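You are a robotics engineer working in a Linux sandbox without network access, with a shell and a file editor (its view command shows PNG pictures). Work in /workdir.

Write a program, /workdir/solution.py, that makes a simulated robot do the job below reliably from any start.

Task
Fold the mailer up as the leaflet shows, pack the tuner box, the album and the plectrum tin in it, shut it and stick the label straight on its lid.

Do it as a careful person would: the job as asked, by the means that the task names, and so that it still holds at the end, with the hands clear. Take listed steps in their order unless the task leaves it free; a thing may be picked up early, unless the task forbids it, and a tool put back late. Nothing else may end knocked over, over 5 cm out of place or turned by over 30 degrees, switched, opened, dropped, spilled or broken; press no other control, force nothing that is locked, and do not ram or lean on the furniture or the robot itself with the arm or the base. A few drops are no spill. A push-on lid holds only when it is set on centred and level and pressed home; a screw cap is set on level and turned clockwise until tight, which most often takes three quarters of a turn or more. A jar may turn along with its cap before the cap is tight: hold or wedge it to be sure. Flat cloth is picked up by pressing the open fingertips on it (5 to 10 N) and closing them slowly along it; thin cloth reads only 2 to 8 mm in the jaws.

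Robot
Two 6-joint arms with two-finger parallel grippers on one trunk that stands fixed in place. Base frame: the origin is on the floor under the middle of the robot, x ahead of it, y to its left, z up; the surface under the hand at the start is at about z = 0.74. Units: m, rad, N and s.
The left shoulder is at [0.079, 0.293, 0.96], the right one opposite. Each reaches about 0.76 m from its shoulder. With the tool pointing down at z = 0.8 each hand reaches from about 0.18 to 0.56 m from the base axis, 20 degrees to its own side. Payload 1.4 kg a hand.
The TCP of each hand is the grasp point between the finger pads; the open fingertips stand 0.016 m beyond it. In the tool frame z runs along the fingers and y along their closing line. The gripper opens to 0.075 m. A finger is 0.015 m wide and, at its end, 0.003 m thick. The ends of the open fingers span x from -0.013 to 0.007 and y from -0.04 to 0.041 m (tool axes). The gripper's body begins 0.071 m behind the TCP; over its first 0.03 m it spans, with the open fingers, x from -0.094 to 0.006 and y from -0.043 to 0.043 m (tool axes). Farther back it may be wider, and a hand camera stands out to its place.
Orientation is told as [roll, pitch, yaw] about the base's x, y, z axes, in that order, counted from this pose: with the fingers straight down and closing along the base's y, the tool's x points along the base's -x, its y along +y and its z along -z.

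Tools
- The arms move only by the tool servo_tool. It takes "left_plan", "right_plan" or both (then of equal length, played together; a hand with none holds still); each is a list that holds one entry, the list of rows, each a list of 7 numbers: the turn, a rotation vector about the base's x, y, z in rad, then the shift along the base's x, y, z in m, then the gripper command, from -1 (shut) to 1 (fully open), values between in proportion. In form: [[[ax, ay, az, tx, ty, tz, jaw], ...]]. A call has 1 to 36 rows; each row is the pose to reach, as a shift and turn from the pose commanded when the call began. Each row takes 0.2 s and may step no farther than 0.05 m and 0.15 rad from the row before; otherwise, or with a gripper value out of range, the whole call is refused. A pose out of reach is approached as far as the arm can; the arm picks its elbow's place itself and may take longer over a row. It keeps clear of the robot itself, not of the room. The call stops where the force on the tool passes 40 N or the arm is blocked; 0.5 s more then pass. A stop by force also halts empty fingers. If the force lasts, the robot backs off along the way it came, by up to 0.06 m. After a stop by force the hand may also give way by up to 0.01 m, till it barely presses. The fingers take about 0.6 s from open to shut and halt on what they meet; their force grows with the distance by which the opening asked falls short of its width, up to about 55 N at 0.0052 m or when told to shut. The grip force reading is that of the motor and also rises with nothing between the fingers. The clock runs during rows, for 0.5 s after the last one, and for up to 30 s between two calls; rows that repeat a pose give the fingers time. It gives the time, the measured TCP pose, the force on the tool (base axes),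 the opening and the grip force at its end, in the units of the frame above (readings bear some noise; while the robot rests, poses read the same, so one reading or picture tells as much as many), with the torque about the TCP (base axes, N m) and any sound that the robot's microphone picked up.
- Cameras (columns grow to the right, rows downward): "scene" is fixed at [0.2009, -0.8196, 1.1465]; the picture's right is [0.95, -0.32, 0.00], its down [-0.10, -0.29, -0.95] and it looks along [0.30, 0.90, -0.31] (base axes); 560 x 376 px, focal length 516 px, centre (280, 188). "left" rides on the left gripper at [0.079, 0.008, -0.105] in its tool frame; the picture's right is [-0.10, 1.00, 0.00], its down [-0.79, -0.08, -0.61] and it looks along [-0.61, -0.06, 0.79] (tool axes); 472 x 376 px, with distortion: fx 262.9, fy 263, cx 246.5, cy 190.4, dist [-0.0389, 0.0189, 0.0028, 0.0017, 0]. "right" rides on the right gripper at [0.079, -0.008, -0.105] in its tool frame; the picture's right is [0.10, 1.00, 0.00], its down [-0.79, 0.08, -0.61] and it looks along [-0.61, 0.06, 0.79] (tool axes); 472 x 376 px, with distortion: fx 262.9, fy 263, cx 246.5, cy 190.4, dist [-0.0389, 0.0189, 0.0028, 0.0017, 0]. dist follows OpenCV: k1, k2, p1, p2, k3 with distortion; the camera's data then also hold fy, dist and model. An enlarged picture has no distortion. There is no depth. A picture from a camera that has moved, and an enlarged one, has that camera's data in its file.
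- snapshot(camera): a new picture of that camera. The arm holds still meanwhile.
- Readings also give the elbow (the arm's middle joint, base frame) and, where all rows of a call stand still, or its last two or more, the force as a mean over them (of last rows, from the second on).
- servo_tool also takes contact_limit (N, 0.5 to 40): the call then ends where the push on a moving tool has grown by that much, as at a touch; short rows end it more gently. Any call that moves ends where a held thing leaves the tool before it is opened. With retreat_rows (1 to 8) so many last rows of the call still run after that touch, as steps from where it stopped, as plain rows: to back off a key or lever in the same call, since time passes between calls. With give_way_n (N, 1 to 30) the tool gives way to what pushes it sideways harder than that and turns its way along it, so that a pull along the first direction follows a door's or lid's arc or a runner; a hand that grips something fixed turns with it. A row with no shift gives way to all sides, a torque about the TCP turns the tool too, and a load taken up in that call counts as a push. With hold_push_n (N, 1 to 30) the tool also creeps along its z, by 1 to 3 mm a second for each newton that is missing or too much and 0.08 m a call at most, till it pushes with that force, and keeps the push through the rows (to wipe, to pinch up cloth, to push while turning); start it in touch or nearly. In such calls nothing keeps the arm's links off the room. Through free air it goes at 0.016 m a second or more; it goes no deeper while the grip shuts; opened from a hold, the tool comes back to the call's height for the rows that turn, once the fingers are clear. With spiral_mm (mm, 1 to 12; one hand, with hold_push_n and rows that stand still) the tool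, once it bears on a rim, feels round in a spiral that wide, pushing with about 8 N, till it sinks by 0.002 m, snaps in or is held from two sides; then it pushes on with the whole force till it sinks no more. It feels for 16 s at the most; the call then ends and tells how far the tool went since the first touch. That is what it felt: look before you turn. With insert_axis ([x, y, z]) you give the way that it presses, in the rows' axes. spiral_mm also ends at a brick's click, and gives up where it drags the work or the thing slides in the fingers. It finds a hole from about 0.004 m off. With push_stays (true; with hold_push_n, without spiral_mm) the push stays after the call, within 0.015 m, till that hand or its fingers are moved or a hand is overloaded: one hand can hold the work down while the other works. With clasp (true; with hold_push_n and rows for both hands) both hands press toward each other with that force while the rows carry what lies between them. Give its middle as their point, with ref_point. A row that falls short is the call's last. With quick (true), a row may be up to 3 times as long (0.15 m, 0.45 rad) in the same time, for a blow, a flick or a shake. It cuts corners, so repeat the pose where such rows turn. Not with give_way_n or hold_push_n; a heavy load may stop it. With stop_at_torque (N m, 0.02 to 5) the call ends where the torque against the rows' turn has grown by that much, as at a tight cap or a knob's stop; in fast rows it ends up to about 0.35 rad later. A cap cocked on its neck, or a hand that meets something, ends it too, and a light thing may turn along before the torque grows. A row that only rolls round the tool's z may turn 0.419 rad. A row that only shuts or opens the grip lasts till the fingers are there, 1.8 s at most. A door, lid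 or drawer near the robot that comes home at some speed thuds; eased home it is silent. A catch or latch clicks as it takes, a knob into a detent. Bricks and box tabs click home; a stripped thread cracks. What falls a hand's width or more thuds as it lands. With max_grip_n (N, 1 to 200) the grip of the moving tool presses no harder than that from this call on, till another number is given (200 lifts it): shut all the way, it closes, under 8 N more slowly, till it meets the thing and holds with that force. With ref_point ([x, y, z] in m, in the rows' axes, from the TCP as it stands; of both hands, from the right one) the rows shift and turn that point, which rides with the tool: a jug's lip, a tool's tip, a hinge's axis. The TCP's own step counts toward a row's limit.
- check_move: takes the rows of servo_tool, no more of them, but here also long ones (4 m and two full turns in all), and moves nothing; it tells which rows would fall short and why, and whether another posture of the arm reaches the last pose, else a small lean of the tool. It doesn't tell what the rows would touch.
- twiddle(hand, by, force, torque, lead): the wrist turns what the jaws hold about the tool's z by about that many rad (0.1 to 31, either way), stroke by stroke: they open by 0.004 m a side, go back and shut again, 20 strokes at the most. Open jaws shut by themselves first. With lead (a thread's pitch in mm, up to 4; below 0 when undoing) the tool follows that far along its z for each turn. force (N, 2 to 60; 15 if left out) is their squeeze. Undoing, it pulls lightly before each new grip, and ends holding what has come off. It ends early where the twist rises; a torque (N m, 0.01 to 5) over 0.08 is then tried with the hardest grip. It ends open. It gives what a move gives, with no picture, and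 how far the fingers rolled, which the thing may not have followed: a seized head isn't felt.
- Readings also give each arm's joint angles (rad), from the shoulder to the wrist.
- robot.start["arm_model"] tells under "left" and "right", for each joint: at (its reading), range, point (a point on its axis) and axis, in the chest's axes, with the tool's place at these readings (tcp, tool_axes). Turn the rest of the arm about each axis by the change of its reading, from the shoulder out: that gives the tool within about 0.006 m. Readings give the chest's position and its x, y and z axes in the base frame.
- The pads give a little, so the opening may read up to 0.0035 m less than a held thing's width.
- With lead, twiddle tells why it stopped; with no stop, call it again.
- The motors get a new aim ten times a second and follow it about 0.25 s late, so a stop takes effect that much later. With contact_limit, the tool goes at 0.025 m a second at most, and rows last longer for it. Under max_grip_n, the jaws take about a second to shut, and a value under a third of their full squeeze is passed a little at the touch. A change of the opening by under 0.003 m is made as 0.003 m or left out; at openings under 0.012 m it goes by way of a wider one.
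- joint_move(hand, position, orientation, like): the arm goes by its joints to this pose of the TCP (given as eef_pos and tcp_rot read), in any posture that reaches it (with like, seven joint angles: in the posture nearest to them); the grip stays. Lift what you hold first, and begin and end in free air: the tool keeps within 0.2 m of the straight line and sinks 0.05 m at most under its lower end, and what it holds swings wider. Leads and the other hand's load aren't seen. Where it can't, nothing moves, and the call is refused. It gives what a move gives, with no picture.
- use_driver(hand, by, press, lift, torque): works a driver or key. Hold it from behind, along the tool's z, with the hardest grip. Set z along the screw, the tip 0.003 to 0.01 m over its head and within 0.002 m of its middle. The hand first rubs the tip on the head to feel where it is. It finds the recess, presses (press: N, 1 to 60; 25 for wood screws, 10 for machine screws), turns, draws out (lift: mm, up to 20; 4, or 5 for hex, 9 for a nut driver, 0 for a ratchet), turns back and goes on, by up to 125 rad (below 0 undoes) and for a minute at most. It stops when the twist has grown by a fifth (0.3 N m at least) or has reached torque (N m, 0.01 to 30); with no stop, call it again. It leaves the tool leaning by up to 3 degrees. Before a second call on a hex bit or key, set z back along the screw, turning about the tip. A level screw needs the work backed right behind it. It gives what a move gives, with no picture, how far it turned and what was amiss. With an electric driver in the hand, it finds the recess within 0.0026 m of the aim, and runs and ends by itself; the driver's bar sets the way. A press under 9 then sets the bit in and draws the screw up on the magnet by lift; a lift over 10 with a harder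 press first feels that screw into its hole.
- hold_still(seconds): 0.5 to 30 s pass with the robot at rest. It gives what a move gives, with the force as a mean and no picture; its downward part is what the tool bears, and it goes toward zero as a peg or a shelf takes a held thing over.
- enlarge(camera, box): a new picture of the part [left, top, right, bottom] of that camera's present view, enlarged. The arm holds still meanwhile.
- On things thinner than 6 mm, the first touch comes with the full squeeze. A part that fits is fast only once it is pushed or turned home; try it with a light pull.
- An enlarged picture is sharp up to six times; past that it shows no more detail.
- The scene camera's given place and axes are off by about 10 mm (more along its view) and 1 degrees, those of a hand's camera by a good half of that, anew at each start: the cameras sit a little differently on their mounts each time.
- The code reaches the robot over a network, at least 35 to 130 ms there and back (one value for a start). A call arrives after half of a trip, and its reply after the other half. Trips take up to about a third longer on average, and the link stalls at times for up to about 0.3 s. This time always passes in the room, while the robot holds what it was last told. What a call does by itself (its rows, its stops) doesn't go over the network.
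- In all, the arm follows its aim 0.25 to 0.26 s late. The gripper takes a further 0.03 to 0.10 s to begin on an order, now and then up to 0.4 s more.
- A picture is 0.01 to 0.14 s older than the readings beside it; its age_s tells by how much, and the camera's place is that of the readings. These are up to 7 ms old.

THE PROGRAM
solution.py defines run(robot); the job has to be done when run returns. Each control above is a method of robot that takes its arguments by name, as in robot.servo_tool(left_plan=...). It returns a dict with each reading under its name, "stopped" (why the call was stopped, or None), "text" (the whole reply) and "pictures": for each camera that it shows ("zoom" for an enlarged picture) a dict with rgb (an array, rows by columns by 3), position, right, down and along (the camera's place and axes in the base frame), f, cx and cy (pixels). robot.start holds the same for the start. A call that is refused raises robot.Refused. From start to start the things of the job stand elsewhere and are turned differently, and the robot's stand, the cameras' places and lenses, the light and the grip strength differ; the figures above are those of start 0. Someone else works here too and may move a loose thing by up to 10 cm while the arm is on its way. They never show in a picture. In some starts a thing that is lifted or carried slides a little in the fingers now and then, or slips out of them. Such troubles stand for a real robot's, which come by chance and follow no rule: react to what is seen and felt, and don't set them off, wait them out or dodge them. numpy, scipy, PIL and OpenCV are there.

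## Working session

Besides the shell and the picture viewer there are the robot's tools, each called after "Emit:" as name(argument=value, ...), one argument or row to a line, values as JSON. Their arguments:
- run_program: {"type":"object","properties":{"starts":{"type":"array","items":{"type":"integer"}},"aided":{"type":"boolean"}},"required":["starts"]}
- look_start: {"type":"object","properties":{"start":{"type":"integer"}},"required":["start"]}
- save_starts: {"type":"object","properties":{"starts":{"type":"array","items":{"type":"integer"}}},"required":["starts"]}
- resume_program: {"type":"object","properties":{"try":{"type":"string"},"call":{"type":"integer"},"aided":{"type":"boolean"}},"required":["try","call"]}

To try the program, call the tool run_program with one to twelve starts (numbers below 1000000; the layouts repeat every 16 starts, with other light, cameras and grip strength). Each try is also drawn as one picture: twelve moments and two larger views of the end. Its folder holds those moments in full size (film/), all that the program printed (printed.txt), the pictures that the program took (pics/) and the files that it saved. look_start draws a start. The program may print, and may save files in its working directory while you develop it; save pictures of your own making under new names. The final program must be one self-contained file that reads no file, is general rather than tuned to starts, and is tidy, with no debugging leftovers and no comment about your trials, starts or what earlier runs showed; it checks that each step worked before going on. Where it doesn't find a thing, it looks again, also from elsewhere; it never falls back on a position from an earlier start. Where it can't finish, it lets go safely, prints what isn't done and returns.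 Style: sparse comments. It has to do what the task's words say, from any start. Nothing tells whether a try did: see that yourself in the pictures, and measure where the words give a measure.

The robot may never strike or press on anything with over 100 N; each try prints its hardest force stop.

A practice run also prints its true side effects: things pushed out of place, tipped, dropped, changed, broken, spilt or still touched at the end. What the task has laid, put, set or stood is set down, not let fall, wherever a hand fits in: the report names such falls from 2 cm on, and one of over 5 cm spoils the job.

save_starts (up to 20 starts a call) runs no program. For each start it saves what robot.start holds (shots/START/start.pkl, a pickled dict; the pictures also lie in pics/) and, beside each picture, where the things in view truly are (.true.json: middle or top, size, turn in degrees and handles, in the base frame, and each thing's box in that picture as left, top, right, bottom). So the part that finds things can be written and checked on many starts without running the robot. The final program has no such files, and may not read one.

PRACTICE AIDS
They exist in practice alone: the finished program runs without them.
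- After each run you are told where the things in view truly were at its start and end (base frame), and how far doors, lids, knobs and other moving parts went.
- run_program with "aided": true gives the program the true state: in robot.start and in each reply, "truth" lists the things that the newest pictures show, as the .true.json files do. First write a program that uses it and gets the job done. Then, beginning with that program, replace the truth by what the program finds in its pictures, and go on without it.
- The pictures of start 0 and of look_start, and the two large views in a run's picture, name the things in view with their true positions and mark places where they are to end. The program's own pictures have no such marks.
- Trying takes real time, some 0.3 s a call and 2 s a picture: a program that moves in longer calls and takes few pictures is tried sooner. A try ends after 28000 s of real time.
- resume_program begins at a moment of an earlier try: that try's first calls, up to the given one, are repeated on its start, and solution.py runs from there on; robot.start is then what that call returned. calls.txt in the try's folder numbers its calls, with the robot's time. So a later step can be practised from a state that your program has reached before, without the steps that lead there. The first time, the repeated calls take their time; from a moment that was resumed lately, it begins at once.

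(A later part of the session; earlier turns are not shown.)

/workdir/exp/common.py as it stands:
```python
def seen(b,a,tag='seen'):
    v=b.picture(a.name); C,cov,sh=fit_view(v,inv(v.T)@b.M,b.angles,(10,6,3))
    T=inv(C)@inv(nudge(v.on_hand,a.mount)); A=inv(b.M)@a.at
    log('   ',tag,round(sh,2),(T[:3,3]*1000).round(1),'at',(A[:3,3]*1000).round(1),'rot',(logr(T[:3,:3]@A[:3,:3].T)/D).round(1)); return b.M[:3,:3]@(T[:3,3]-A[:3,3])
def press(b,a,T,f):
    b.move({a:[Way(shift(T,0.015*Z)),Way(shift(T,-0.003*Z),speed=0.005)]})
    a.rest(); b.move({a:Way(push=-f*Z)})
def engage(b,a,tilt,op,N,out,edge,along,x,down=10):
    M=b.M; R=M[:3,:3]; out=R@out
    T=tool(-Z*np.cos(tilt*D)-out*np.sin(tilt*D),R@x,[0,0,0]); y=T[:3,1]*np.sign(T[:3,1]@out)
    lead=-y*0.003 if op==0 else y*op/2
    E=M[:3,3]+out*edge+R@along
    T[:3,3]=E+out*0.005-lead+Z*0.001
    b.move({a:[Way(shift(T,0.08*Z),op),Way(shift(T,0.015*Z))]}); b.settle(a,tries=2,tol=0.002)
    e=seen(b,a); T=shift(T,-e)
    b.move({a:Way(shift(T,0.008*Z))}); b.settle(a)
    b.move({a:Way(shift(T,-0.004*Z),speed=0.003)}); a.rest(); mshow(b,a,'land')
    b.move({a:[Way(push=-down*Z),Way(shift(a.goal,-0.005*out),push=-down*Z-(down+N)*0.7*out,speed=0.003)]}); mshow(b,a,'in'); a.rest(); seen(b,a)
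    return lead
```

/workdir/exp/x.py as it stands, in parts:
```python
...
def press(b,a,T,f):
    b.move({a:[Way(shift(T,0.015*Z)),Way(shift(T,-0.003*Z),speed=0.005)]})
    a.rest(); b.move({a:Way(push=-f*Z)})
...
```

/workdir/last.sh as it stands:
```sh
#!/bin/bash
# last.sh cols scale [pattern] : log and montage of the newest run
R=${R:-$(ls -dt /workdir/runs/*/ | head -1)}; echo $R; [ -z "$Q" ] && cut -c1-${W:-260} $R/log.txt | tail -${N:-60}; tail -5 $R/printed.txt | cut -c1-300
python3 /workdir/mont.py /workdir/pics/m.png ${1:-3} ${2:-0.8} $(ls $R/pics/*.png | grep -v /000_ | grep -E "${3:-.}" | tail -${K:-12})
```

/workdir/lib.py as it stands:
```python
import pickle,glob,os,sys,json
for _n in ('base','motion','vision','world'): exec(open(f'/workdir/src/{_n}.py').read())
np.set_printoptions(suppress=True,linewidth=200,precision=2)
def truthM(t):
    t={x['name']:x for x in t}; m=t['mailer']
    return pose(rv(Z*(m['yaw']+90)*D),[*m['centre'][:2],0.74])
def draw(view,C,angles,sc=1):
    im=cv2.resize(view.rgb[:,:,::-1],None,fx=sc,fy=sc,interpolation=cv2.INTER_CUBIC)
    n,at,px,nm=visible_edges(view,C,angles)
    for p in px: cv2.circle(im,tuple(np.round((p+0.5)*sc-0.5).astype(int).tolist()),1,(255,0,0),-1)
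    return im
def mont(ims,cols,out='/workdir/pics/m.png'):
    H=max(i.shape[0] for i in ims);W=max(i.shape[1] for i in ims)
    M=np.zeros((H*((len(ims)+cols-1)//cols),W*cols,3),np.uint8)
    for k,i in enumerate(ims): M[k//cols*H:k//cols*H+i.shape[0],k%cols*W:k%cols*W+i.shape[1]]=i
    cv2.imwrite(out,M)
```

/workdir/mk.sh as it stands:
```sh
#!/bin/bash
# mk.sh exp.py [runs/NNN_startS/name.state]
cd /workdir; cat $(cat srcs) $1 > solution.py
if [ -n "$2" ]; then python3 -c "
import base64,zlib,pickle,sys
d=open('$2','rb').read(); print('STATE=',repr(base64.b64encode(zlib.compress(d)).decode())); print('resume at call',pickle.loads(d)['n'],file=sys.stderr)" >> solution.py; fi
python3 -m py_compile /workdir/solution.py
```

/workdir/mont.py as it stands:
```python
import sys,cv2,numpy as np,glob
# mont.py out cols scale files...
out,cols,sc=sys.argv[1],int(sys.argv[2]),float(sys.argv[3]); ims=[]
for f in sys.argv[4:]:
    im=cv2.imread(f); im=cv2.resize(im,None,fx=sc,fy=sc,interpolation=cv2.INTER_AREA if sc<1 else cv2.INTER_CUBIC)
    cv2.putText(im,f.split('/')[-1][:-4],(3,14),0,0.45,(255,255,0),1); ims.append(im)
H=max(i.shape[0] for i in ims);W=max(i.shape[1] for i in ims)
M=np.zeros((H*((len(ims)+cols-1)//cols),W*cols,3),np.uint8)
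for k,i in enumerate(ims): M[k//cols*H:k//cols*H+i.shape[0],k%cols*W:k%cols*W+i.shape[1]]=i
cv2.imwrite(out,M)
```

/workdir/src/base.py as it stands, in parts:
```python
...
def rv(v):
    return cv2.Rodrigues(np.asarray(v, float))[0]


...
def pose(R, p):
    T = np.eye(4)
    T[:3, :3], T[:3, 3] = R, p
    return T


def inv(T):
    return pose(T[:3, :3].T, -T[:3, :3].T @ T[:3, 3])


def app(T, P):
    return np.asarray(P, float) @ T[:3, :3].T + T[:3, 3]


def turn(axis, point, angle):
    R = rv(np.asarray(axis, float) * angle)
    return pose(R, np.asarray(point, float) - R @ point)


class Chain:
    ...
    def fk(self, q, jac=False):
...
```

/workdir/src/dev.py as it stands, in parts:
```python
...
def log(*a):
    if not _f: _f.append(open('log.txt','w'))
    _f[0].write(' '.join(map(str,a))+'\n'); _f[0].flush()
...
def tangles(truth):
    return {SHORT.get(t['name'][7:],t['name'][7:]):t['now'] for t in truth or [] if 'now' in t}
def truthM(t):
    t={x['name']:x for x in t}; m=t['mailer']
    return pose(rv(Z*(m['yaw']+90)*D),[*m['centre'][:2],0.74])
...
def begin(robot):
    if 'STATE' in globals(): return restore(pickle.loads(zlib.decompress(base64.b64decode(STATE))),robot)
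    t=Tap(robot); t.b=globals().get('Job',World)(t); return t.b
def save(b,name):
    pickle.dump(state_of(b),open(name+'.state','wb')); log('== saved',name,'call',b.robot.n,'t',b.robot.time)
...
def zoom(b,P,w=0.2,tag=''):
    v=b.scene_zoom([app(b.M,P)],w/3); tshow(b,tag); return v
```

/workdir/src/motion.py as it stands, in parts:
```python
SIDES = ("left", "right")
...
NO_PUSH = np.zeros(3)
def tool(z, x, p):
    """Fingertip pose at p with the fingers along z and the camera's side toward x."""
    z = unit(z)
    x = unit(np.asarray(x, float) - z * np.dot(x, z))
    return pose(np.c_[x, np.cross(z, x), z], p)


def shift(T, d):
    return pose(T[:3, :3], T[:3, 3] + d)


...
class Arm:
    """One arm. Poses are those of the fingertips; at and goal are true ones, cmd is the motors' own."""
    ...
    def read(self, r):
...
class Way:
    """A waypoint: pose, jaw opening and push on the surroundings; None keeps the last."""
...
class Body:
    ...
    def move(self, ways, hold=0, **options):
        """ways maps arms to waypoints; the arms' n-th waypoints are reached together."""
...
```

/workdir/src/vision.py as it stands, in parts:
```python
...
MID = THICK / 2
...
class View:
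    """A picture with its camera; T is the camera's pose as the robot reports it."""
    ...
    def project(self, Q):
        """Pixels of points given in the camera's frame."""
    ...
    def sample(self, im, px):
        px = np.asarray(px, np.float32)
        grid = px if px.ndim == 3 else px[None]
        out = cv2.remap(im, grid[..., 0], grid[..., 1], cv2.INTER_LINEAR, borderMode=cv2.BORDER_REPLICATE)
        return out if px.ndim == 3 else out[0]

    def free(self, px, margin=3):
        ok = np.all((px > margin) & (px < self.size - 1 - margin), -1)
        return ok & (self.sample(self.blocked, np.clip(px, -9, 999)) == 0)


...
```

```bash
cd /workdir && K=6 ./last.sh 3 0.8 zoom
```

```text
/workdir/runs/019_start4/
    51  {'front': 60.2, 'outer_l': 0.6} ([0.42, 0.001, 0.741], -83.0, 0)
52 ('to', 90) r goal [-47.5 -50.   54.5] at [-45.9 -60.1  56.3] rot [-2.  -0.1  0.3] F [-6.1 -2.4  0.7] w 0.0454 {'front': 88.3, 'outer_l': 0.6}
53 dwell r goal [-47.5 -50.   54.5] at [-45.9 -60.1  56.3] rot [-2.  -0.1  0.3] F [-6.1 -2.4  0.7] w 0.0454 {'front': 94.7, 'outer_l': 0.6}
55 released r goal [-83.2 -50.   35.8] at [-86.6 -55.1  32.7] rot [-0.8  0.6 -0.4] F [ 2.2  0.8 -0.3] w 0.0451 {'front': 54.7, 'outer_l': 0.6}
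    55  {'front': 54.7, 'outer_l': 0.6} ([0.42, 0.001, 0.741], -83.0, 0)
60 ('to', 90) r goal [-69.4 -50.   47.7] at [-44.7 -47.8  56.7] rot [ 0.7 -5.2 -0.7] F [ 0.1  1.  -1. ] w 0.0451 {'front': 92.3, 'outer_l': 0.5}
62 released r goal [-83.7 -50.   35. ] at [-87.2 -55.1  33.3] rot [-0.7  0.6 -0.7] F [0.1 0.5 0.8] w 0.0451 {'front': 52.4, 'outer_l': 0.5}
    62  {'front': 52.4, 'outer_l': 0.5} ([0.42, 0.001, 0.741], -83.0, 0)
67 ('to', 90) r goal [-72.3 -50.   45.9] at [-45.1 -46.2  58.3] rot [ 0.7 -5.9 -0.9] F [-0.1  1.   0.2] w 0.0451 {'front': 92.3, 'outer_l': 0.5}
69 released r goal [-83.7 -50.   35. ] at [-86.8 -55.1  31.3] rot [-0.7  0.6 -0.4] F [ 2.2 -0.2 -0.6] w 0.0451 {'front': 56.9, 'outer_l': 0.5}
    69  {'front': 56.9, 'outer_l': 0.5} ([0.42, 0.001, 0.741], -83.0, 0)
77 ('to', 120) r goal [-43.9 -50.   54.6] at [ -9.3 -45.1  62.4] rot [ 1.4 -6.9 -0.8] F [-0.2  2.  -0.9] w 0.0454 {'front': 126.0}
79 released r goal [-74.4 -50.   44.4] at [-70.2 -53.7  44.2] rot [-0.7 -0.8 -0.8] F [2.6 0.1 0.1] w 0.0448 {'front': 51.5}
    79  {'front': 51.5} ([0.422, 0.0, 0.741], -82.0, 0)
  !! call 83 stopped: stopped in row 5 (right hand): the arm was blocked; the commanded pose is now the measured one
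  !! call 84 stopped: stopped in row 15 (right hand): the arm was blocked; the commanded pose is now the measured one
84 ('to', 120) r goal [  3.5 -41.4   1.7] at [  3.5 -41.4   1.7] rot [0. 0. 0.] F [-0.8 -0.1  8. ] w 0.0448 {'front': 55.2}
85 dwell r goal [  3.5 -41.4   1.7] at [  3.5 -41.4   1.7] rot [0. 0. 0.] F [-0.8 -0.1  8. ] w 0.0448 {'front': 55.2}
87 released r goal [-90.8 -50.   22.3] at [-81.9 -44.5  14.6] rot [ 1.1 -2.1 -0.3] F [ 3.2 -0.5  3.9] w 0.0448 {'front': 9.5, 'outer_r': 0.5}
    87  {'front': 9.5, 'outer_r': 0.5} ([0.42, 0.002, 0.741], -83.0, 0)
  !! call 89 stopped: stopped in row 12 (right hand): the arm was blocked; the commanded pose is now the measured one
  !! call 90 stopped: stopped in row 16 (right hand): the arm was blocked; the commanded pose is now the measured one
  !! call 91 stopped: stopped in row 15 (right hand): the arm was blocked (hand on something outside); the commanded pose is now the measured one
  !! call 92 stopped: stopped in row 14 (right hand): the arm was blocked (hand on something outside); the commanded pose is now the measured one
92 ('to', 150) r goal [ 14.5 -35.7   5. ] at [ 14.5 -35.7   5. ] rot [0. 0. 0.] F [-0.8 -1.2  9.1] w 0.0448 {'outer_r': 0.5, 'front': 23.7}
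94 released r goal [-93.8 -50.   10.3] at [-76.  -38.    9.3] rot [ 2.  -4.  -0.3] F [ 2.3 -0.4  9.1] w 0.0445 {}
    94  {} ([0.417, 0.003, 0.741], -85.0, 0)
  !! call 96 stopped: stopped in row 9 (right hand): the arm was blocked; the commanded pose is now the measured one
  !! call 97 stopped: stopped in row 16 (right hand): the arm was blocked; the commanded pose is now the measured one
  !! call 98 stopped: stopped in row 15 (right hand): the arm was blocked (hand on something outside); the commanded pose is now the measured one
  !! call 99 stopped: stopped in row 15 (right hand): the arm was blocked (hand on something outside); the commanded pose is now the measured one
99 ('to', 175) r goal [ 12.2 -35.6   4.9] at [ 12.2 -35.6   4.9] rot [0. 0. 0.] F [-0.3 -1.2  7.5] w 0.0448 {'front': 19.2}
    100  {'front': 19.2} ([0.417, 0.003, 0.741], -85.0, 0)
102 released r goal [-94.  -50.    8.6] at [-73.7 -35.8   9.2] rot [ 2.4 -4.8 -0.5] F [ 3.2 -0.9  9.7] w 0.0445 {}
    102  {} ([0.414, 0.004, 0.741], -86.0, 0)
    103  {} ([0.414, 0.004, 0.741], -86.0, 0)
    104  {} ([0.414, 0.004, 0.741], -86.0, 0)
```

```bash
cd /workdir && cat > exp/e14.py <<'EOF'
M0=pose(rv(Z*5*D),[0.417,0.002,0.74])
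def run(robot):
    b=begin(robot); L,a=b.left,b.right; Mb=b.M
    zoom(b,[-0.06,-0.03,0.03],0.3)
    def ang(): return tangles(b.robot.truth)['front']
    def at(t,r=0.042):
        b.M=M=Mb@inv(M0)@truthM(b.robot.truth)
        G=turn(Y,[-0.0665,0,MID],t*D); p=app(G,[-0.0665-r,-0.06,-0.002])
        return Way(M@tool([0.14,0.1,-1],-Y,p+[0.0225,0,0.003]),push=NO_PUSH,speed=0.008)
    def note(t): log(b.robot.n,round(b.robot.time),t,'angle',ang(),'F',(b.M[:3,:3].T@a.force).round(1),'near tip',(app(inv(b.M),a.at[:3,3])*1000-[22.5,0,3]).round(1),{k:v for k,v in tangles(b.robot.truth).items() if abs(v)>0.4 and k!='front'})
    def wait(s):
        b.reply=b.robot.hold_still(seconds=s); a.read(b.reply); note('wait')
    def seq(ts):
        for t in ts: b.move({a:at(t)}); note(t)
    b.move({L:Way(push=-20*Z)})
    seq([80,90,100]); wait(2); wait(5); wait(10); seq([110,120]); zoom(b,[-0.06,-0.03,0.03],0.2); seq([110,100,90,80,70,60,50,40,30]); wait(3)
    b.move({L:[Way(push=NO_PUSH),Way(shift(L.goal,0.02*Z)),Way(shift(L.goal,0.02*Z+b.M[:3,:3]@[0.04,0.04,0]))]}); press(b,L,b.M@tool([-0.1,-0.8,-1],[-1,0,0],[0.04,0.06,0.003]),15)
    seq([60,80,100,120,135,150,165,175]); zoom(b,[-0.06,-0.03,0.03],0.2); wait(5); seq([160,140,120,100,80,60,40]); wait(3); zoom(b,[-0.06,-0.03,0.03],0.2)
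EOF
cat exp/common.py exp/e14.py > exp/x.py; ./mk.sh exp/x.py runs/018_start4/up.state
```

```text
resume at call 50
```

Emit:
resume_program(
  try="018_start4",
  call=50,
  aided=true,
)

```text
start 4: the program ran to its end; ended at 142 s after 43 calls; force stops 0; side effects: ml box is still touched; ml box front is still touched; picture: runs/020_start4/film.png
truly, at the start (base frame, m): mailer middle [0.417, 0.002, 0.741], turned -85.0 degrees; tuner box middle [0.536, 0.285, 0.749], turned -3.0 degrees; mailer inside top [0.421, 0.002, 0.743], turned -85.0 degrees; album middle [0.648, 0.322, 0.748], turned 68.0 degrees; plectrum tin middle [0.404, 0.314, 0.748], turned 26.0 degrees; label middle [0.591, -0.22, 0.815], turned -90.0 degrees; mailer right front ear middle [0.332, -0.141, 0.741], turned to -0.0 degrees (shut 90.0, open 0.0); mailer front wall middle [0.32, -0.007, 0.741], turned to 0.0 degrees (shut 90.0, open 0.0); mailer right outer wall middle [0.429, -0.138, 0.741], turned to 0.0 degrees (shut 90.0, open 0.0); mailer right wall top middle [0.432, -0.173, 0.741], turned to 0.0 degrees (shut 90.0, open 0.0); mailer right inner wall middle [0.434, -0.207, 0.741], turned to 0.0 degrees (shut 90.0, open 0.0); mailer left front ear middle [0.309, 0.128, 0.741], turned to -0.0 degrees (shut 90.0, open 0.0); mailer right back ear middle [0.525, -0.125, 0.741], turned to 0.0 degrees (shut 90.0, open 0.0); mailer back wall middle [0.515, 0.01, 0.741], turned to -0.0 degrees (shut 90.0, open 0.0); mailer left outer wall middle [0.405, 0.141, 0.741], turned to 0.0 degrees (shut 90.0, open 0.0); mailer left wall top middle [0.403, 0.176, 0.741], turned to 0.0 degrees (shut 90.0, open 0.0)
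truly, at the end (base frame, m): mailer middle [0.446, 0.0, 0.741], turned -75.0 degrees; mailer inside top [0.45, 0.001, 0.743], turned -75.0 degrees; album middle [0.648, 0.322, 0.748], turned 68.0 degrees; plectrum tin middle [0.404, 0.314, 0.748], turned 26.0 degrees; label middle [0.591, -0.22, 0.815], turned -90.0 degrees; mailer front wall middle [0.362, -0.022, 0.765], turned to 49.9 degrees (shut 90.0, open 0.0); mailer right front ear middle [0.397, -0.152, 0.765], turned to 0.0 degrees (shut 90.0, open 0.0); mailer left outer wall middle [0.411, 0.136, 0.742], turned to 0.0 degrees (shut 90.0, open 0.0); mailer left back ear middle [0.505, 0.155, 0.742], turned to 0.0 degrees (shut 90.0, open 0.0); mailer back wall middle [0.541, 0.025, 0.741], turned to 0.0 degrees (shut 90.0, open 0.0); mailer left wall top middle [0.402, 0.169, 0.742], turned to -0.0 degrees (shut 90.0, open 0.0); mailer right outer wall middle [0.482, -0.135, 0.742], turned to 0.0 degrees (shut 90.0, open 0.0); mailer left front ear middle [0.329, 0.109, 0.765], turned to 0.0 degrees (shut 90.0, open 0.0); mailer right wall top middle [0.491, -0.169, 0.742], turned to -0.1 degrees (shut 90.0, open 0.0); mailer left inner wall middle [0.393, 0.203, 0.742], turned to -0.0 degrees (shut 90.0, open 0.0); mailer left lid wing middle [0.605, 0.167, 0.742], turned to 0.0 degrees (shut 90.0, open 0.0)
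truly, parts that move: mailer right front ear turns from 90 (shut) to 0 (open) degrees: -0 at the start, -0 to -0 on the way, 0 at the end; mailer front wall turns from 90 (shut) to 0 (open) degrees: 0 at the start, 0 to 89.8 on the way, 49.9 at the end; mailer right outer wall turns from 90 (shut) to 0 (open) degrees: 0 at the start, 0 to 0.2 on the way, 0 at the end; mailer right wall top turns from 90 (shut) to 0 (open) degrees: 0 at the start, -0.1 to 0 on the way, -0.1 at the end; mailer right inner wall turns from 90 (shut) to 0 (open) degrees: 0 at the start, 0 to 0 on the way, -0 at the end; mailer left front ear turns from 90 (shut) to 0 (open) degrees: -0 at the start, -0 to -0 on the way, 0 at the end; mailer right back ear turns from 90 (shut) to 0 (open) degrees: 0 at the start, 0 to 0.1 on the way, 0.1 at the end; mailer back wall turns from 90 (shut) to 0 (open) degrees: -0 at the start, -0 to 0.1 on the way, 0 at the end
```

```bash
cd /workdir && K=6 ./last.sh 2 1 zoom
```

```text
/workdir/runs/020_start4/
    51  {'front': 60.2, 'outer_l': 0.6} ([0.42, 0.001, 0.741], -83.0, 0)
53 79 80 angle 52.1 F [-1.6  2.4  1.1] near tip [-105.2  -65.5   36.8] {'outer_l': 0.6}
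54 80 90 angle 55.7 F [-7.8 -0.7  1.9] near tip [-103.6  -65.1   36.8] {'outer_l': 0.6}
55 81 100 angle 58.0 F [-6.5  0.   2.8] near tip [-101.4  -65.4   37.3] {'outer_l': 0.6}
56 84 wait angle 58.0 F [-7.4 -1.7  2.5] near tip [-101.4  -65.5   37.3] {'outer_l': 0.6}
57 89 wait angle 58.3 F [-7.3 -0.1  2.2] near tip [-101.   -65.5   37.5] {'outer_l': 0.6}
58 100 wait angle 58.5 F [-7.4 -0.4  3.5] near tip [-100.3  -65.6   37.7] {'outer_l': 0.6}
59 100 110 angle 59.4 F [-8.2 -0.1  3.6] near tip [-99.5 -65.9  37.5] {'outer_l': 0.6}
60 101 120 angle 62.0 F [-8.6  0.6  4. ] near tip [-97.  -67.2  35.2] {'outer_l': 0.6}
    61  {'front': 62.1, 'outer_l': 0.6} ([0.421, 0.001, 0.741], -83.0, 0)
62 102 110 angle 59.6 F [-2.6  1.4  1.6] near tip [-97.8 -68.6  33.1] {'outer_l': 0.6}
63 103 100 angle 59.7 F [-2.   0.8  0.4] near tip [-98.  -68.5  34.3] {'outer_l': 0.6}
64 104 90 angle 59.8 F [-1.   1.8  0.7] near tip [-98.1 -68.3  35. ] {'outer_l': 0.6}
65 104 80 angle 57.1 F [-1.2  1.8  0.4] near tip [-100.7  -67.5   33.9] {'outer_l': 0.6}
66 105 70 angle 52.6 F [-0.1  1.4 -0.6] near tip [-104.7  -67.3   31.3] {'outer_l': 0.6}
67 106 60 angle 48.8 F [-0.7  2.  -0.4] near tip [-108.3  -67.1   29.1] {'outer_l': 0.6}
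68 106 50 angle 44.1 F [ 0.4  1.4 -0.8] near tip [-112.2  -66.6   25.8] {'outer_l': 0.6}
69 107 40 angle 38.5 F [-1.4  0.4  1.5] near tip [-116.7  -66.4   20.3] {'outer_l': 0.6}
70 108 30 angle 33.3 F [-2.4  0.4  2.2] near tip [-120.1  -66.2   15.1] {'outer_l': 0.6}
71 112 wait angle 32.6 F [-1.6 -0.6  2.7] near tip [-120.2  -66.6   14.5] {'outer_l': 0.5}
75 119 60 angle 49.8 F [-4.7 -2.5 -0.4] near tip [-107.6  -66.4   28.5] {}
76 120 80 angle 56.6 F [-4.5 -2.  -1.7] near tip [-99.2 -68.   33. ] {}
77 121 100 angle 60.1 F [-5.4 -2.9  0.1] near tip [-91.1 -70.5  34.8] {}
78 122 120 angle 63.6 F [-6.4 -1.5  2.3] near tip [-85.7 -69.5  32.6] {}
79 123 135 angle 79.5 F [-6.6 -0.8  2.8] near tip [-77.  -62.5  28.4] {}
80 124 150 angle 88.0 F [-8.3 -1.8  3.6] near tip [-70.  -62.   20.8] {}
81 125 165 angle 89.8 F [-9.5  0.2  7.3] near tip [-68.9 -62.6  11.9] {}
82 126 175 angle 88.4 F [-8.1 -0.1  4.3] near tip [-69.3 -62.8   4.9] {}
    83  {'front': 88.5} ([0.446, 0.0, 0.741], -75.0, 0)
84 132 wait angle 88.9 F [-8.8 -0.4  5.3] near tip [-68.8 -62.5   4.1] {}
85 132 160 angle 87.8 F [ 0.5  2.6 -1. ] near tip [-68.1 -62.5   6.6] {}
86 134 140 angle 85.6 F [ 1.1  1.4 -3.8] near tip [-69.9 -62.8  16.5] {}
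87 134 120 angle 80.2 F [ 0.8  0.6 -1.8] near tip [-76.8 -65.5  27. ] {}
88 135 100 angle 78.3 F [ 0.7  1.  -1.1] near tip [-78.9 -66.1  32.5] {}
89 136 80 angle 68.7 F [ 1.   0.5 -1.1] near tip [-89.4 -66.1  34.1] {}
90 137 60 angle 58.3 F [ 1.9 -0.2 -1.3] near tip [-99.6 -65.8  30.3] {}
91 138 40 angle 49.9 F [ 2.   0.9 -1.4] near tip [-106.6  -65.4   22. ] {}
92 142 wait angle 49.9 F [ 3.1  1.3 -1.1] near tip [-106.5  -65.3   22.1] {}
    93  {'front': 49.9} ([0.446, 0.0, 0.741], -75.0, 0)
```

View /workdir/pics/m.png

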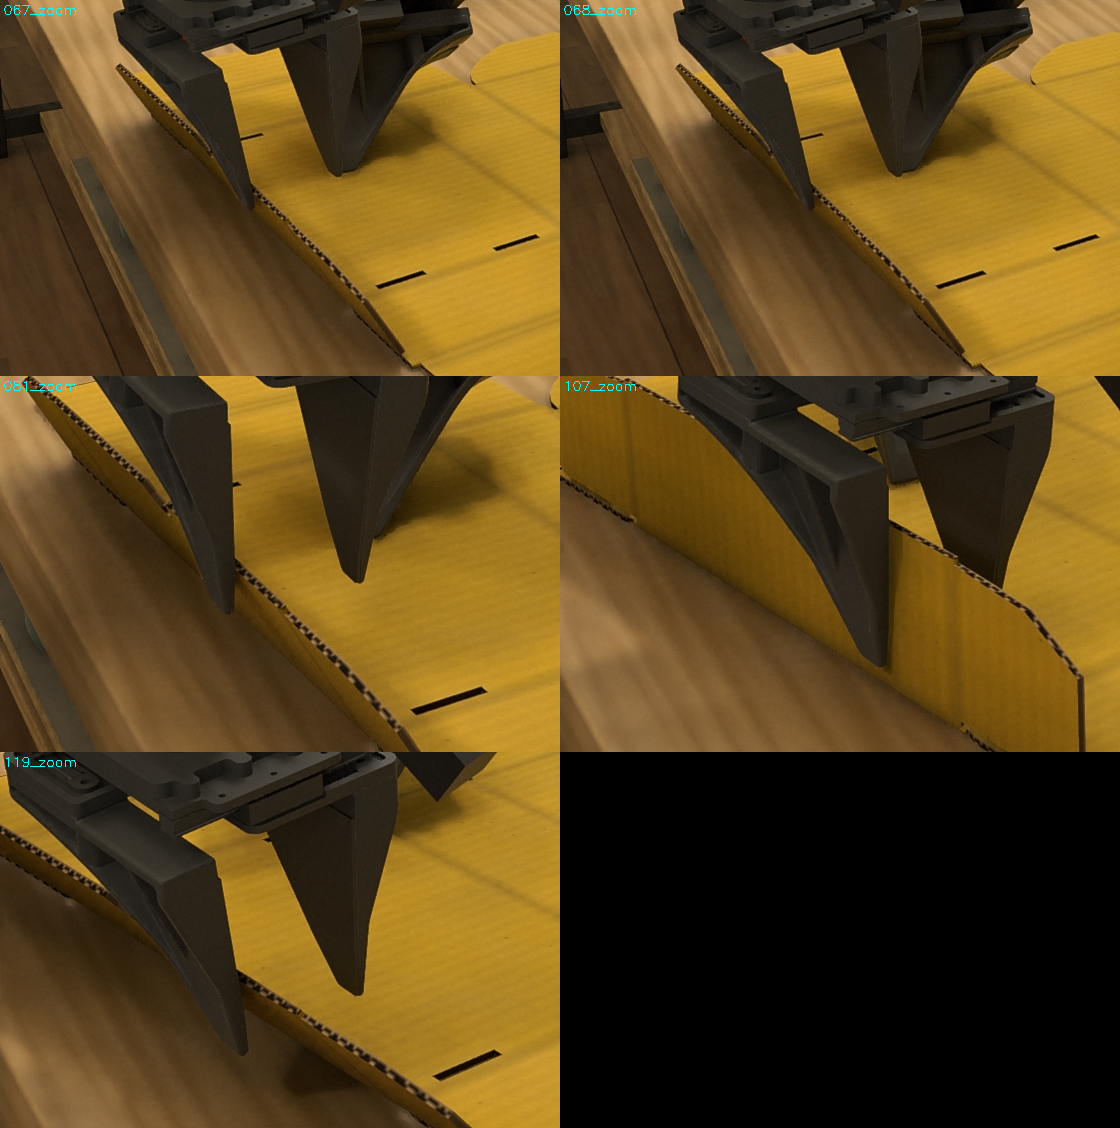

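```bash
cd /workdir && cat > exp/e14.py <<'EOF'
M0=pose(rv(Z*5*D),[0.417,0.002,0.74])
def run(robot):
    b=begin(robot); L,a=b.left,b.right; Mb=b.M
    zoom(b,[-0.06,-0.03,0.03],0.3)
    def ang(): return tangles(b.robot.truth)['front']
    def at(t,F=0,r=0.047):
        b.M=M=Mb@inv(M0)@truthM(b.robot.truth)
        G=turn(Y,[-0.0665,0,MID],t*D); p=app(G,[-0.0665-r,-0.06,-0.002])
        return Way(M@tool([0.14,0.1,-1],-Y,p+[0.0225,0,0.003]),push=M[:3,:3]@G[:3,:3]@(F*Z),speed=0.008)
    def note(t): log(b.robot.n,round(b.robot.time),t,'angle',ang(),'F',(b.M[:3,:3].T@a.force).round(1),'near tip',(app(inv(b.M),a.at[:3,3])*1000-[22.5,0,3]).round(1),{k:v for k,v in tangles(b.robot.truth).items() if abs(v)>0.7 and k!='front'})
    def wait(s):
        b.reply=b.robot.hold_still(seconds=s); a.read(b.reply); note('wait')
    def go(ws): b.move({a:ws,L:[Way(push=-20*Z-0.8*w.push*[1,1,0]) for w in ws]})
    def to(top,F=2):
        for _ in range(16):
            t=ang()
            if t>top-3: break
            go([at(min(t+8,top),F)]); d=ang()-t
            if _%3==0: note(F)
            F=min(12,F+(1.5 if d<4 else -1 if d>12 else 0))
        note(('top',F))
    def release(low):
        go([at(t) for t in np.arange(ang(),low,-8)]); wait(2)
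    to(100,4); release(25)
    b.move({L:[Way(push=NO_PUSH),Way(shift(L.goal,0.02*Z)),Way(shift(L.goal,0.02*Z+b.M[:3,:3]@[0.04,0.04,0]))]}); press(b,L,b.M@tool([-0.1,-0.8,-1],[-1,0,0],[0.04,0.06,0.003]),20)
    to(100); wait(15); release(30)
    to(130); release(35)
    to(175); zoom(b,[-0.06,-0.03,0.03],0.2); release(45); zoom(b,[-0.06,-0.03,0.03],0.2)
    to(175); wait(15); release(50); wait(20)
EOF
cat exp/common.py exp/e14.py > exp/x.py; ./mk.sh exp/x.py runs/018_start4/up.state
```

```text
resume at call 50
```

Emit:
resume_program(
  try="018_start4",
  call=50,
  aided=true,
)

```text
start 4: the program ran to its end; ended at 214 s after 77 calls; force stops 0; side effects: ml box is still touched; picture: runs/021_start4/film.png
truly, at the start (base frame, m): mailer middle [0.417, 0.002, 0.741], turned -85.0 degrees; tuner box middle [0.536, 0.285, 0.749], turned -3.0 degrees; mailer inside top [0.421, 0.002, 0.743], turned -85.0 degrees; album middle [0.648, 0.322, 0.748], turned 68.0 degrees; plectrum tin middle [0.404, 0.314, 0.748], turned 26.0 degrees; label middle [0.591, -0.22, 0.815], turned -90.0 degrees; mailer right front ear middle [0.332, -0.141, 0.741], turned to -0.0 degrees (shut 90.0, open 0.0); mailer front wall middle [0.32, -0.007, 0.741], turned to 0.0 degrees (shut 90.0, open 0.0); mailer right outer wall middle [0.429, -0.138, 0.741], turned to 0.0 degrees (shut 90.0, open 0.0); mailer right wall top middle [0.432, -0.173, 0.741], turned to 0.0 degrees (shut 90.0, open 0.0); mailer right inner wall middle [0.434, -0.207, 0.741], turned to 0.0 degrees (shut 90.0, open 0.0); mailer left front ear middle [0.309, 0.128, 0.741], turned to -0.0 degrees (shut 90.0, open 0.0); mailer right back ear middle [0.525, -0.125, 0.741], turned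 to 0.0 degrees (shut 90.0, open 0.0); mailer back wall middle [0.515, 0.01, 0.741], turned to -0.0 degrees (shut 90.0, open 0.0); mailer left outer wall middle [0.405, 0.141, 0.741], turned to 0.0 degrees (shut 90.0, open 0.0); mailer left wall top middle [0.403, 0.176, 0.741], turned to 0.0 degrees (shut 90.0, open 0.0)
truly, at the end (base frame, m): mailer middle [0.432, -0.003, 0.741], turned -77.0 degrees; mailer inside top [0.435, -0.002, 0.743], turned -77.0 degrees; album middle [0.648, 0.322, 0.748], turned 68.0 degrees; label middle [0.591, -0.22, 0.815], turned -90.0 degrees; mailer front wall middle [0.366, -0.018, 0.773], turned to 87.9 degrees (shut 90.0, open 0.0); mailer right front ear middle [0.389, -0.15, 0.771], turned to -13.8 degrees (shut 90.0, open 0.0); mailer left back ear middle [0.495, 0.151, 0.742], turned to 0.0 degrees (shut 90.0, open 0.0); mailer left outer wall middle [0.4, 0.134, 0.742], turned to 0.1 degrees (shut 90.0, open 0.0); mailer back wall middle [0.527, 0.02, 0.742], turned to 0.0 degrees (shut 90.0, open 0.0); mailer right outer wall middle [0.463, -0.139, 0.742], turned to 0.1 degrees (shut 90.0, open 0.0); mailer left front ear middle [0.328, 0.111, 0.771], turned to -13.8 degrees (shut 90.0, open 0.0); mailer left inner wall middle [0.384, 0.201, 0.742], turned to -0.0 degrees (shut 90.0, open 0.0); mailer right wall top middle [0.471, -0.173, 0.742], turned to -0.1 degrees (shut 90.0, open 0.0); mailer left lid wing middle [0.595, 0.159, 0.742], turned to 0.0 degrees (shut 90.0, open 0.0); mailer lid middle [0.621, 0.042, 0.742], turned to -0.0 degrees (shut 90.0, open 0.0); mailer right inner wall middle [0.479, -0.206, 0.742], turned to -0.0 degrees (shut 90.0, open 0.0)
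truly, parts that move: mailer right front ear turns from 90 (shut) to 0 (open) degrees: -0 at the start, -29.1 to -0 on the way, -13.8 at the end; mailer front wall turns from 90 (shut) to 0 (open) degrees: 0 at the start, 0 to 147.3 on the way, 87.9 at the end; mailer right outer wall turns from 90 (shut) to 0 (open) degrees: 0 at the start, 0 to 0.2 on the way, 0.1 at the end; mailer right wall top turns from 90 (shut) to 0 (open) degrees: 0 at the start, -0.1 to 0 on the way, -0.1 at the end; mailer right inner wall turns from 90 (shut) to 0 (open) degrees: 0 at the start, 0 to 0 on the way, -0 at the end; mailer left front ear turns from 90 (shut) to 0 (open) degrees: -0 at the start, -29.1 to -0 on the way, -13.8 at the end; mailer right back ear turns from 90 (shut) to 0 (open) degrees: 0 at the start, 0 to 0.1 on the way, 0.1 at the end; mailer back wall turns from 90 (shut) to 0 (open) degrees: -0 at the start, -0 to 0.3 on the way, 0 at the end
```

```bash
cd /workdir && K=2 ./last.sh 2 1 zoom
```

```text
/workdir/runs/021_start4/
    51  {'front': 60.2, 'outer_l': 0.6} ([0.42, 0.001, 0.741], -83.0, 0)
52 78 4 angle 61.6 F [-2.6  1.8 -0.2] near tip [-95.3 -65.   45.3] {}
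55 81 6.0 angle 93.4 F [-7.3 -3.2  1.8] near tip [-64.7 -63.5  52.5] {}
56 82 ('top', 5.0) angle 104.1 F [-6.1 -2.   1.1] near tip [-55.9 -63.   50.5] {}
58 87 wait angle 51.6 F [ 0.7 -0.1 -0.1] near tip [-110.7  -63.8   21.1] {}
62 94 2 angle 68.4 F [-0.8  0.3 -2.6] near tip [-88.5 -58.5  40.3] {}
65 97 2.5 angle 80.4 F [-3.3 -1.1 -0.8] near tip [-76.9 -58.8  45.7] {}
68 99 4.0 angle 90.4 F [-5.3 -1.8 -0.5] near tip [-68.1 -59.9  46.1] {}
71 101 7.0 angle 101.0 F [-4.8 -0.8  0.1] near tip [-56.3 -60.2  48.3] {}
71 101 ('top', 7.0) angle 101.0 F [-4.8 -0.8  0.1] near tip [-56.3 -60.2  48.3] {}
72 117 wait angle 101.8 F [-6.  -1.9 -0.7] near tip [-53.  -61.4  48.5] {}
74 122 wait angle 58.3 F [0.5 0.6 1.2] near tip [-109.1  -64.8   23.8] {}
75 123 2 angle 76.1 F [-3.4 -0.  -0.1] near tip [-82.2 -57.9  43.6] {}
78 126 2.5 angle 84.7 F [-4.4 -0.8  0. ] near tip [-72.9 -59.2  45. ] {}
81 128 5.5 angle 99.4 F [-6.1 -1.6 -0.1] near tip [-60.2 -59.5  45.4] {}
84 131 5.5 angle 123.7 F [-6.   0.1  1.7] near tip [-44.3 -57.7  39. ] {}
85 132 ('top', 5.5) angle 129.2 F [-5.6 -0.5  2.8] near tip [-41.1 -57.5  36.2] {}
87 137 wait angle 68.5 F [ 2.6  0.9 -1.1] near tip [-106.9  -65.1   25.9] {}
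88 139 2 angle 82.5 F [-3.2 -1.2 -0.2] near tip [-76.1 -57.7  46.2] {}
91 141 4.0 angle 97.6 F [-4.6 -1.7 -0.3] near tip [-63.  -58.4  46.5] {}
94 144 4.0 angle 119.9 F [-5.5  0.1  1.5] near tip [-46.7 -58.2  40.2] {}
97 146 5.5 angle 133.6 F [-5.7 -0.5  2.9] near tip [-38.3 -58.   34.1] {}
100 148 8.5 angle 139.8 F [-8.2 -0.3  9.8] near tip [-34.8 -58.3  29.3] {'fear_r': -9.7, 'fear_l': -9.7}
103 151 12 angle 144.1 F [-7.8 -0.8 11.8] near tip [-32.9 -58.3  25.6] {'fear_r': -20.1, 'fear_l': -20.1}
103 151 ('top', 12) angle 144.1 F [-7.8 -0.8 11.8] near tip [-32.9 -58.3  25.6] {'fear_r': -20.1, 'fear_l': -20.1}
    104  {'front': 144.1, 'fear_r': -20.3, 'fear_l': -20.3} ([0.431, -0.002, 0.741], -77.0, 0)
106 157 wait angle 82.8 F [ 1.9  1.3 -0.4] near tip [-102.6  -63.1   31.5] {'fear_r': -6.6, 'fear_l': -6.6}
    107  {'front': 82.8, 'fear_r': -6.6, 'fear_l': -6.6} ([0.431, -0.002, 0.741], -77.0, 0)
108 159 2 angle 93.4 F [-4.3 -1.6 -0.9] near tip [-67.3 -58.1  45.8] {'fear_r': -6.6, 'fear_l': -6.6}
111 161 2 angle 109.7 F [-5.5 -0.6 -0.5] near tip [-54.5 -58.2  43.4] {'fear_r': -6.5, 'fear_l': -6.5}
114 164 3.5 angle 127.2 F [-5.5 -0.1  2.1] near tip [-42.4 -57.8  37.3] {'fear_r': -6.5, 'fear_l': -6.5}
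117 166 3.5 angle 138.6 F [-6.8 -0.7  5.1] near tip [-35.8 -57.3  30.5] {'fear_r': -9.2, 'fear_l': -9.2}
120 169 8.0 angle 142.3 F [-7.1 -1.2  9.9] near tip [-33.8 -57.6  27.5] {'fear_r': -16.8, 'fear_l': -16.8}
123 171 12 angle 145.1 F [-7.5  0.3 12. ] near tip [-32.1 -57.7  24.8] {'fear_r': -23.1, 'fear_l': -23.1}
123 171 ('top', 12) angle 145.1 F [-7.5  0.3 12. ] near tip [-32.1 -57.7  24.8] {'fear_r': -23.1, 'fear_l': -23.1}
124 187 wait angle 147.3 F [-7.6 -0.5 10.9] near tip [-30.8 -57.7  23.6] {'fear_r': -29.1, 'fear_l': -29.1}
126 193 wait angle 87.9 F [ 1.5  0.8 -0.9] near tip [-100.9  -63.7   33.1] {'fear_r': -13.9, 'fear_l': -13.9}
127 214 wait angle 87.9 F [ 1.5  0.4 -0.8] near tip [-101.7  -63.2   33.5] {'fear_r': -13.8, 'fear_l': -13.8}
```

```bash
cd /workdir
cat > top2.py <<'EOF'
exec(open('lib.py').read())
ims=[]
for s in range(16):
    st=pickle.load(open(f'shots/{s}/start.pkl','rb')); v=View(st['pictures']['scene'])
    x,y=np.meshgrid(np.arange(0.95,0.0,-0.003),np.arange(0.62,-0.62,-0.003),indexing='ij')
    Q=app(inv(v.T),np.stack([x,y,0*x+0.74],-1)); px=v.project(Q)
    im=v.sample(v.rgb,px)*v.free(px,0)[...,None]
    im=np.ascontiguousarray(im[:,:,::-1]).astype(np.uint8)
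    r=int((0.95-0.213)/0.003); im[r,::4]=255
    cv2.putText(im,str(s),(5,15),0,0.5,(255,255,0)); ims.append(im)
mont(ims,4)
EOF
python3 top2.py
```

```text
(no output)
```

View /workdir/pics/m.png

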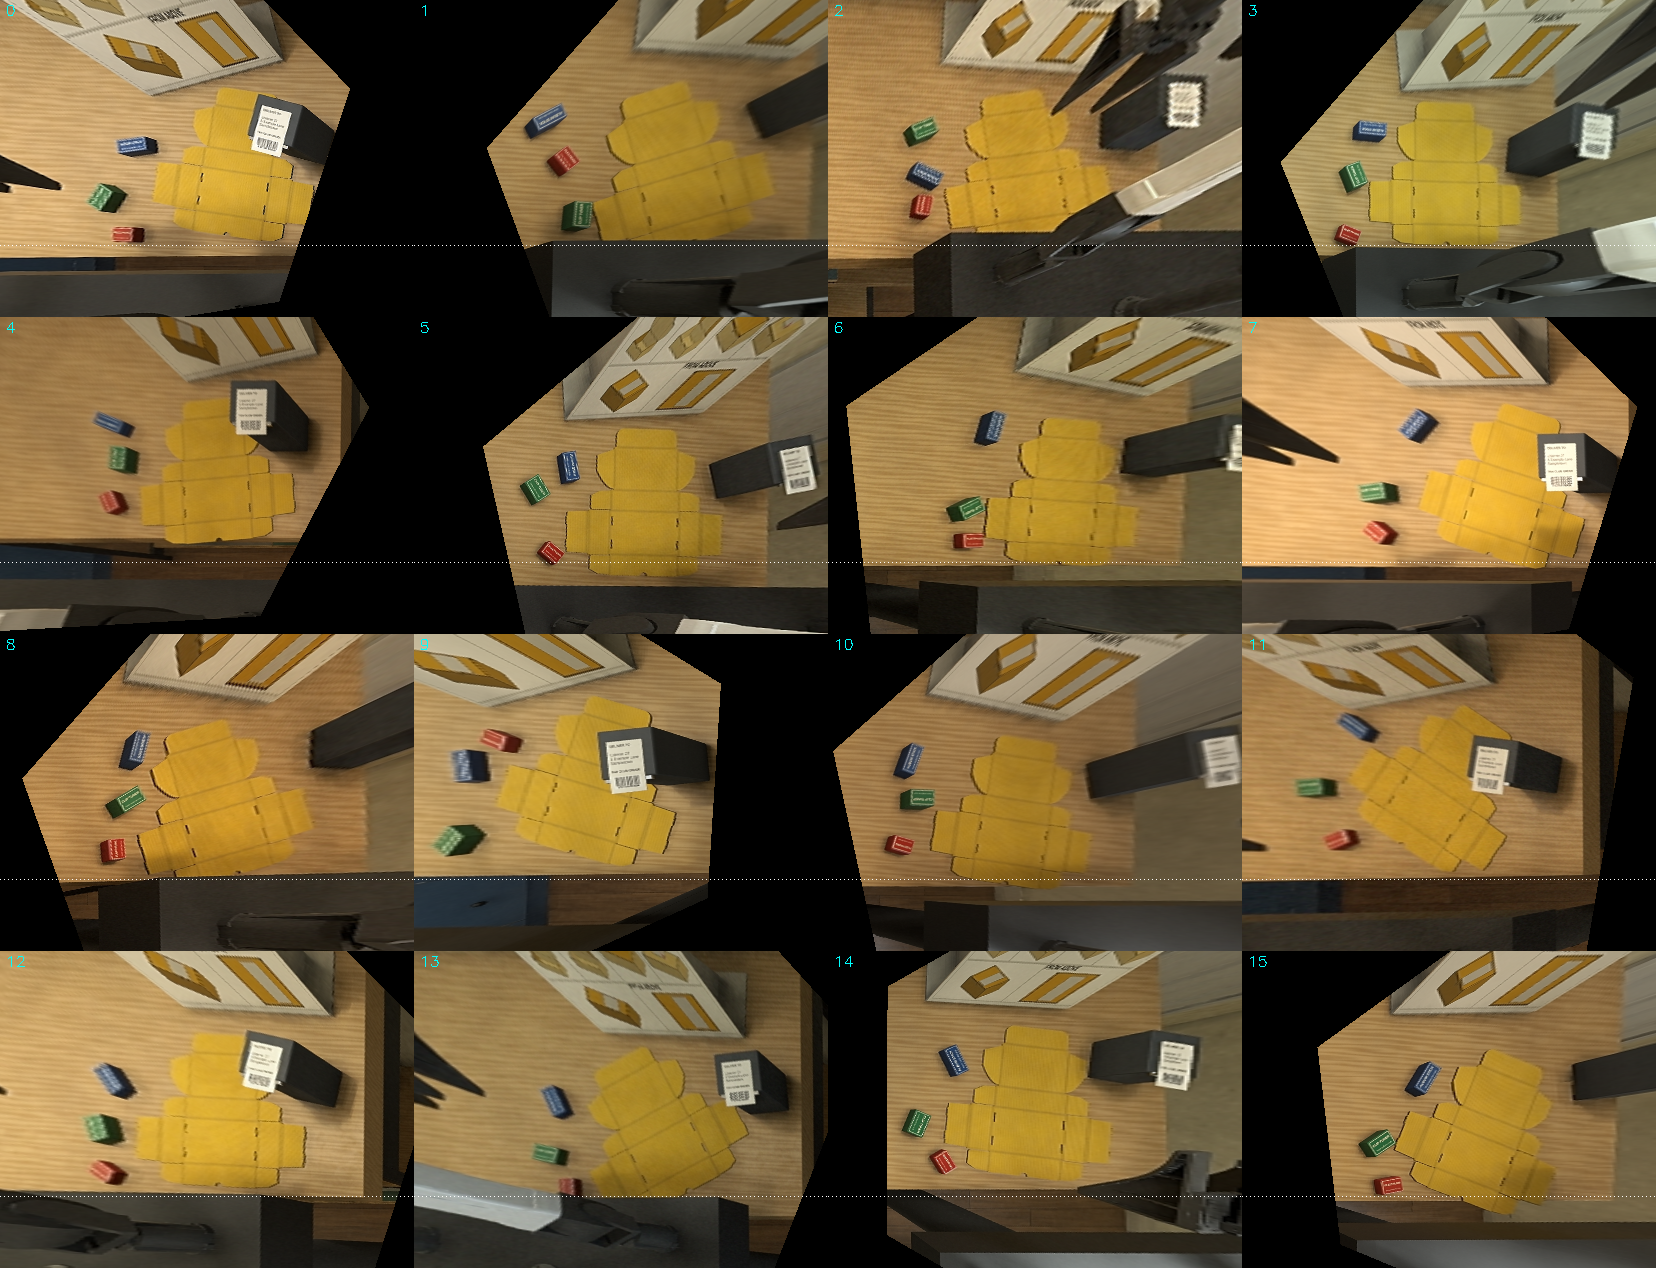

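```bash
cd /workdir && cat > t.py <<'EOF'
exec(open('lib.py').read())
st=pickle.load(open('shots/4/start.pkl','rb'))
for h in SIDES:
    a=Arm(h,st); c=a.chain
    print(h,c.lo/D,c.hi/D,c.q0/D); 
    T,J,p=c.fk(a.q,True); print(np.array(a.q)/D); print(app(inv(T),p)*1000); print(p)
for s in range(16):
    st=pickle.load(open(f'shots/{s}/start.pkl','rb')); print(s,st['chest position'],Arm('left',st).chain.point[0],Arm('right',st).chain.point[0])
EOF
python3 t.py
```

```text
left [-148.  -88.    2.  -88.    2. -118.] [173. 118. 175.  88. 178. 118.] [-43.65   5.03  94.32  81.59  91.11 -42.93]
[-43.7    5.04  95.06  81.58  91.06 -43.01]
[[ 161.55 -198.09   72.19]
 [ 148.3  -184.71   30.73]
 [ 140.37 -170.56 -232.79]
 [ -43.01    0.97 -256.26]
 [ -72.83   26.98 -182.31]
 [ -43.92    0.01 -146.95]]
[[0.06 0.3  0.92]
 [0.07 0.31 0.96]
 [0.09 0.33 1.22]
 [0.27 0.5  1.24]
 [0.3  0.53 1.16]
 [0.27 0.5  1.13]]
right [-148.  -88.    2.  -88.    2. -118.] [173. 118. 175.  88. 178. 118.] [42.31 12.61 87.53 78.76 90.74 41.49]
[42.29 12.67 88.24 78.81 90.74 41.48]
[[ 206.23 -217.16   53.11]
 [ 190.74 -204.15   12.31]
 [ 144.23 -167.48 -244.93]
 [ -44.69   -0.75 -256.24]
 [ -73.6    26.2  -182.28]
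 [ -44.01    0.01 -147.03]]
[[ 0.06 -0.3   0.92]
 [ 0.07 -0.29  0.96]
 [ 0.12 -0.25  1.22]
 [ 0.3  -0.08  1.23]
 [ 0.33 -0.05  1.16]
 [ 0.3  -0.08  1.12]]
0 [-0.0001, 0.0, 0.96] [0.06 0.3  0.92] [ 0.06 -0.3   0.92]
1 [-0.0, 0.0002, 0.96] [0.06 0.3  0.92] [ 0.06 -0.3   0.92]
2 [0.0, 0.0002, 0.9599] [0.06 0.3  0.92] [ 0.06 -0.3   0.92]
3 [0.0001, 0.0001, 0.9598] [0.06 0.3  0.92] [ 0.06 -0.3   0.92]
4 [-0.0003, -0.0001, 0.9601] [0.06 0.3  0.92] [ 0.06 -0.3   0.92]
5 [-0.0, -0.0001, 0.96] [0.06 0.3  0.92] [ 0.06 -0.3   0.92]
6 [0.0, -0.0001, 0.9601] [0.06 0.3  0.92] [ 0.06 -0.3   0.92]
7 [-0.0002, 0.0001, 0.96] [0.06 0.3  0.92] [ 0.06 -0.3   0.92]
8 [-0.0001, 0.0001, 0.96] [0.06 0.3  0.92] [ 0.06 -0.3   0.92]
9 [-0.0001, 0.0, 0.9599] [0.06 0.3  0.92] [ 0.06 -0.3   0.92]
10 [-0.0001, -0.0002, 0.9601] [0.06 0.3  0.92] [ 0.06 -0.3   0.92]
11 [0.0001, 0.0002, 0.9601] [0.06 0.3  0.92] [ 0.06 -0.3   0.92]
12 [-0.0, -0.0001, 0.9601] [0.06 0.3  0.92] [ 0.06 -0.3   0.92]
13 [-0.0, 0.0001, 0.96] [0.06 0.3  0.92] [ 0.06 -0.3   0.92]
14 [-0.0, -0.0001, 0.9599] [0.06 0.3  0.92] [ 0.06 -0.3   0.92]
15 [-0.0002, -0.0001, 0.9598] [0.06 0.3  0.92] [ 0.06 -0.3   0.92]
```

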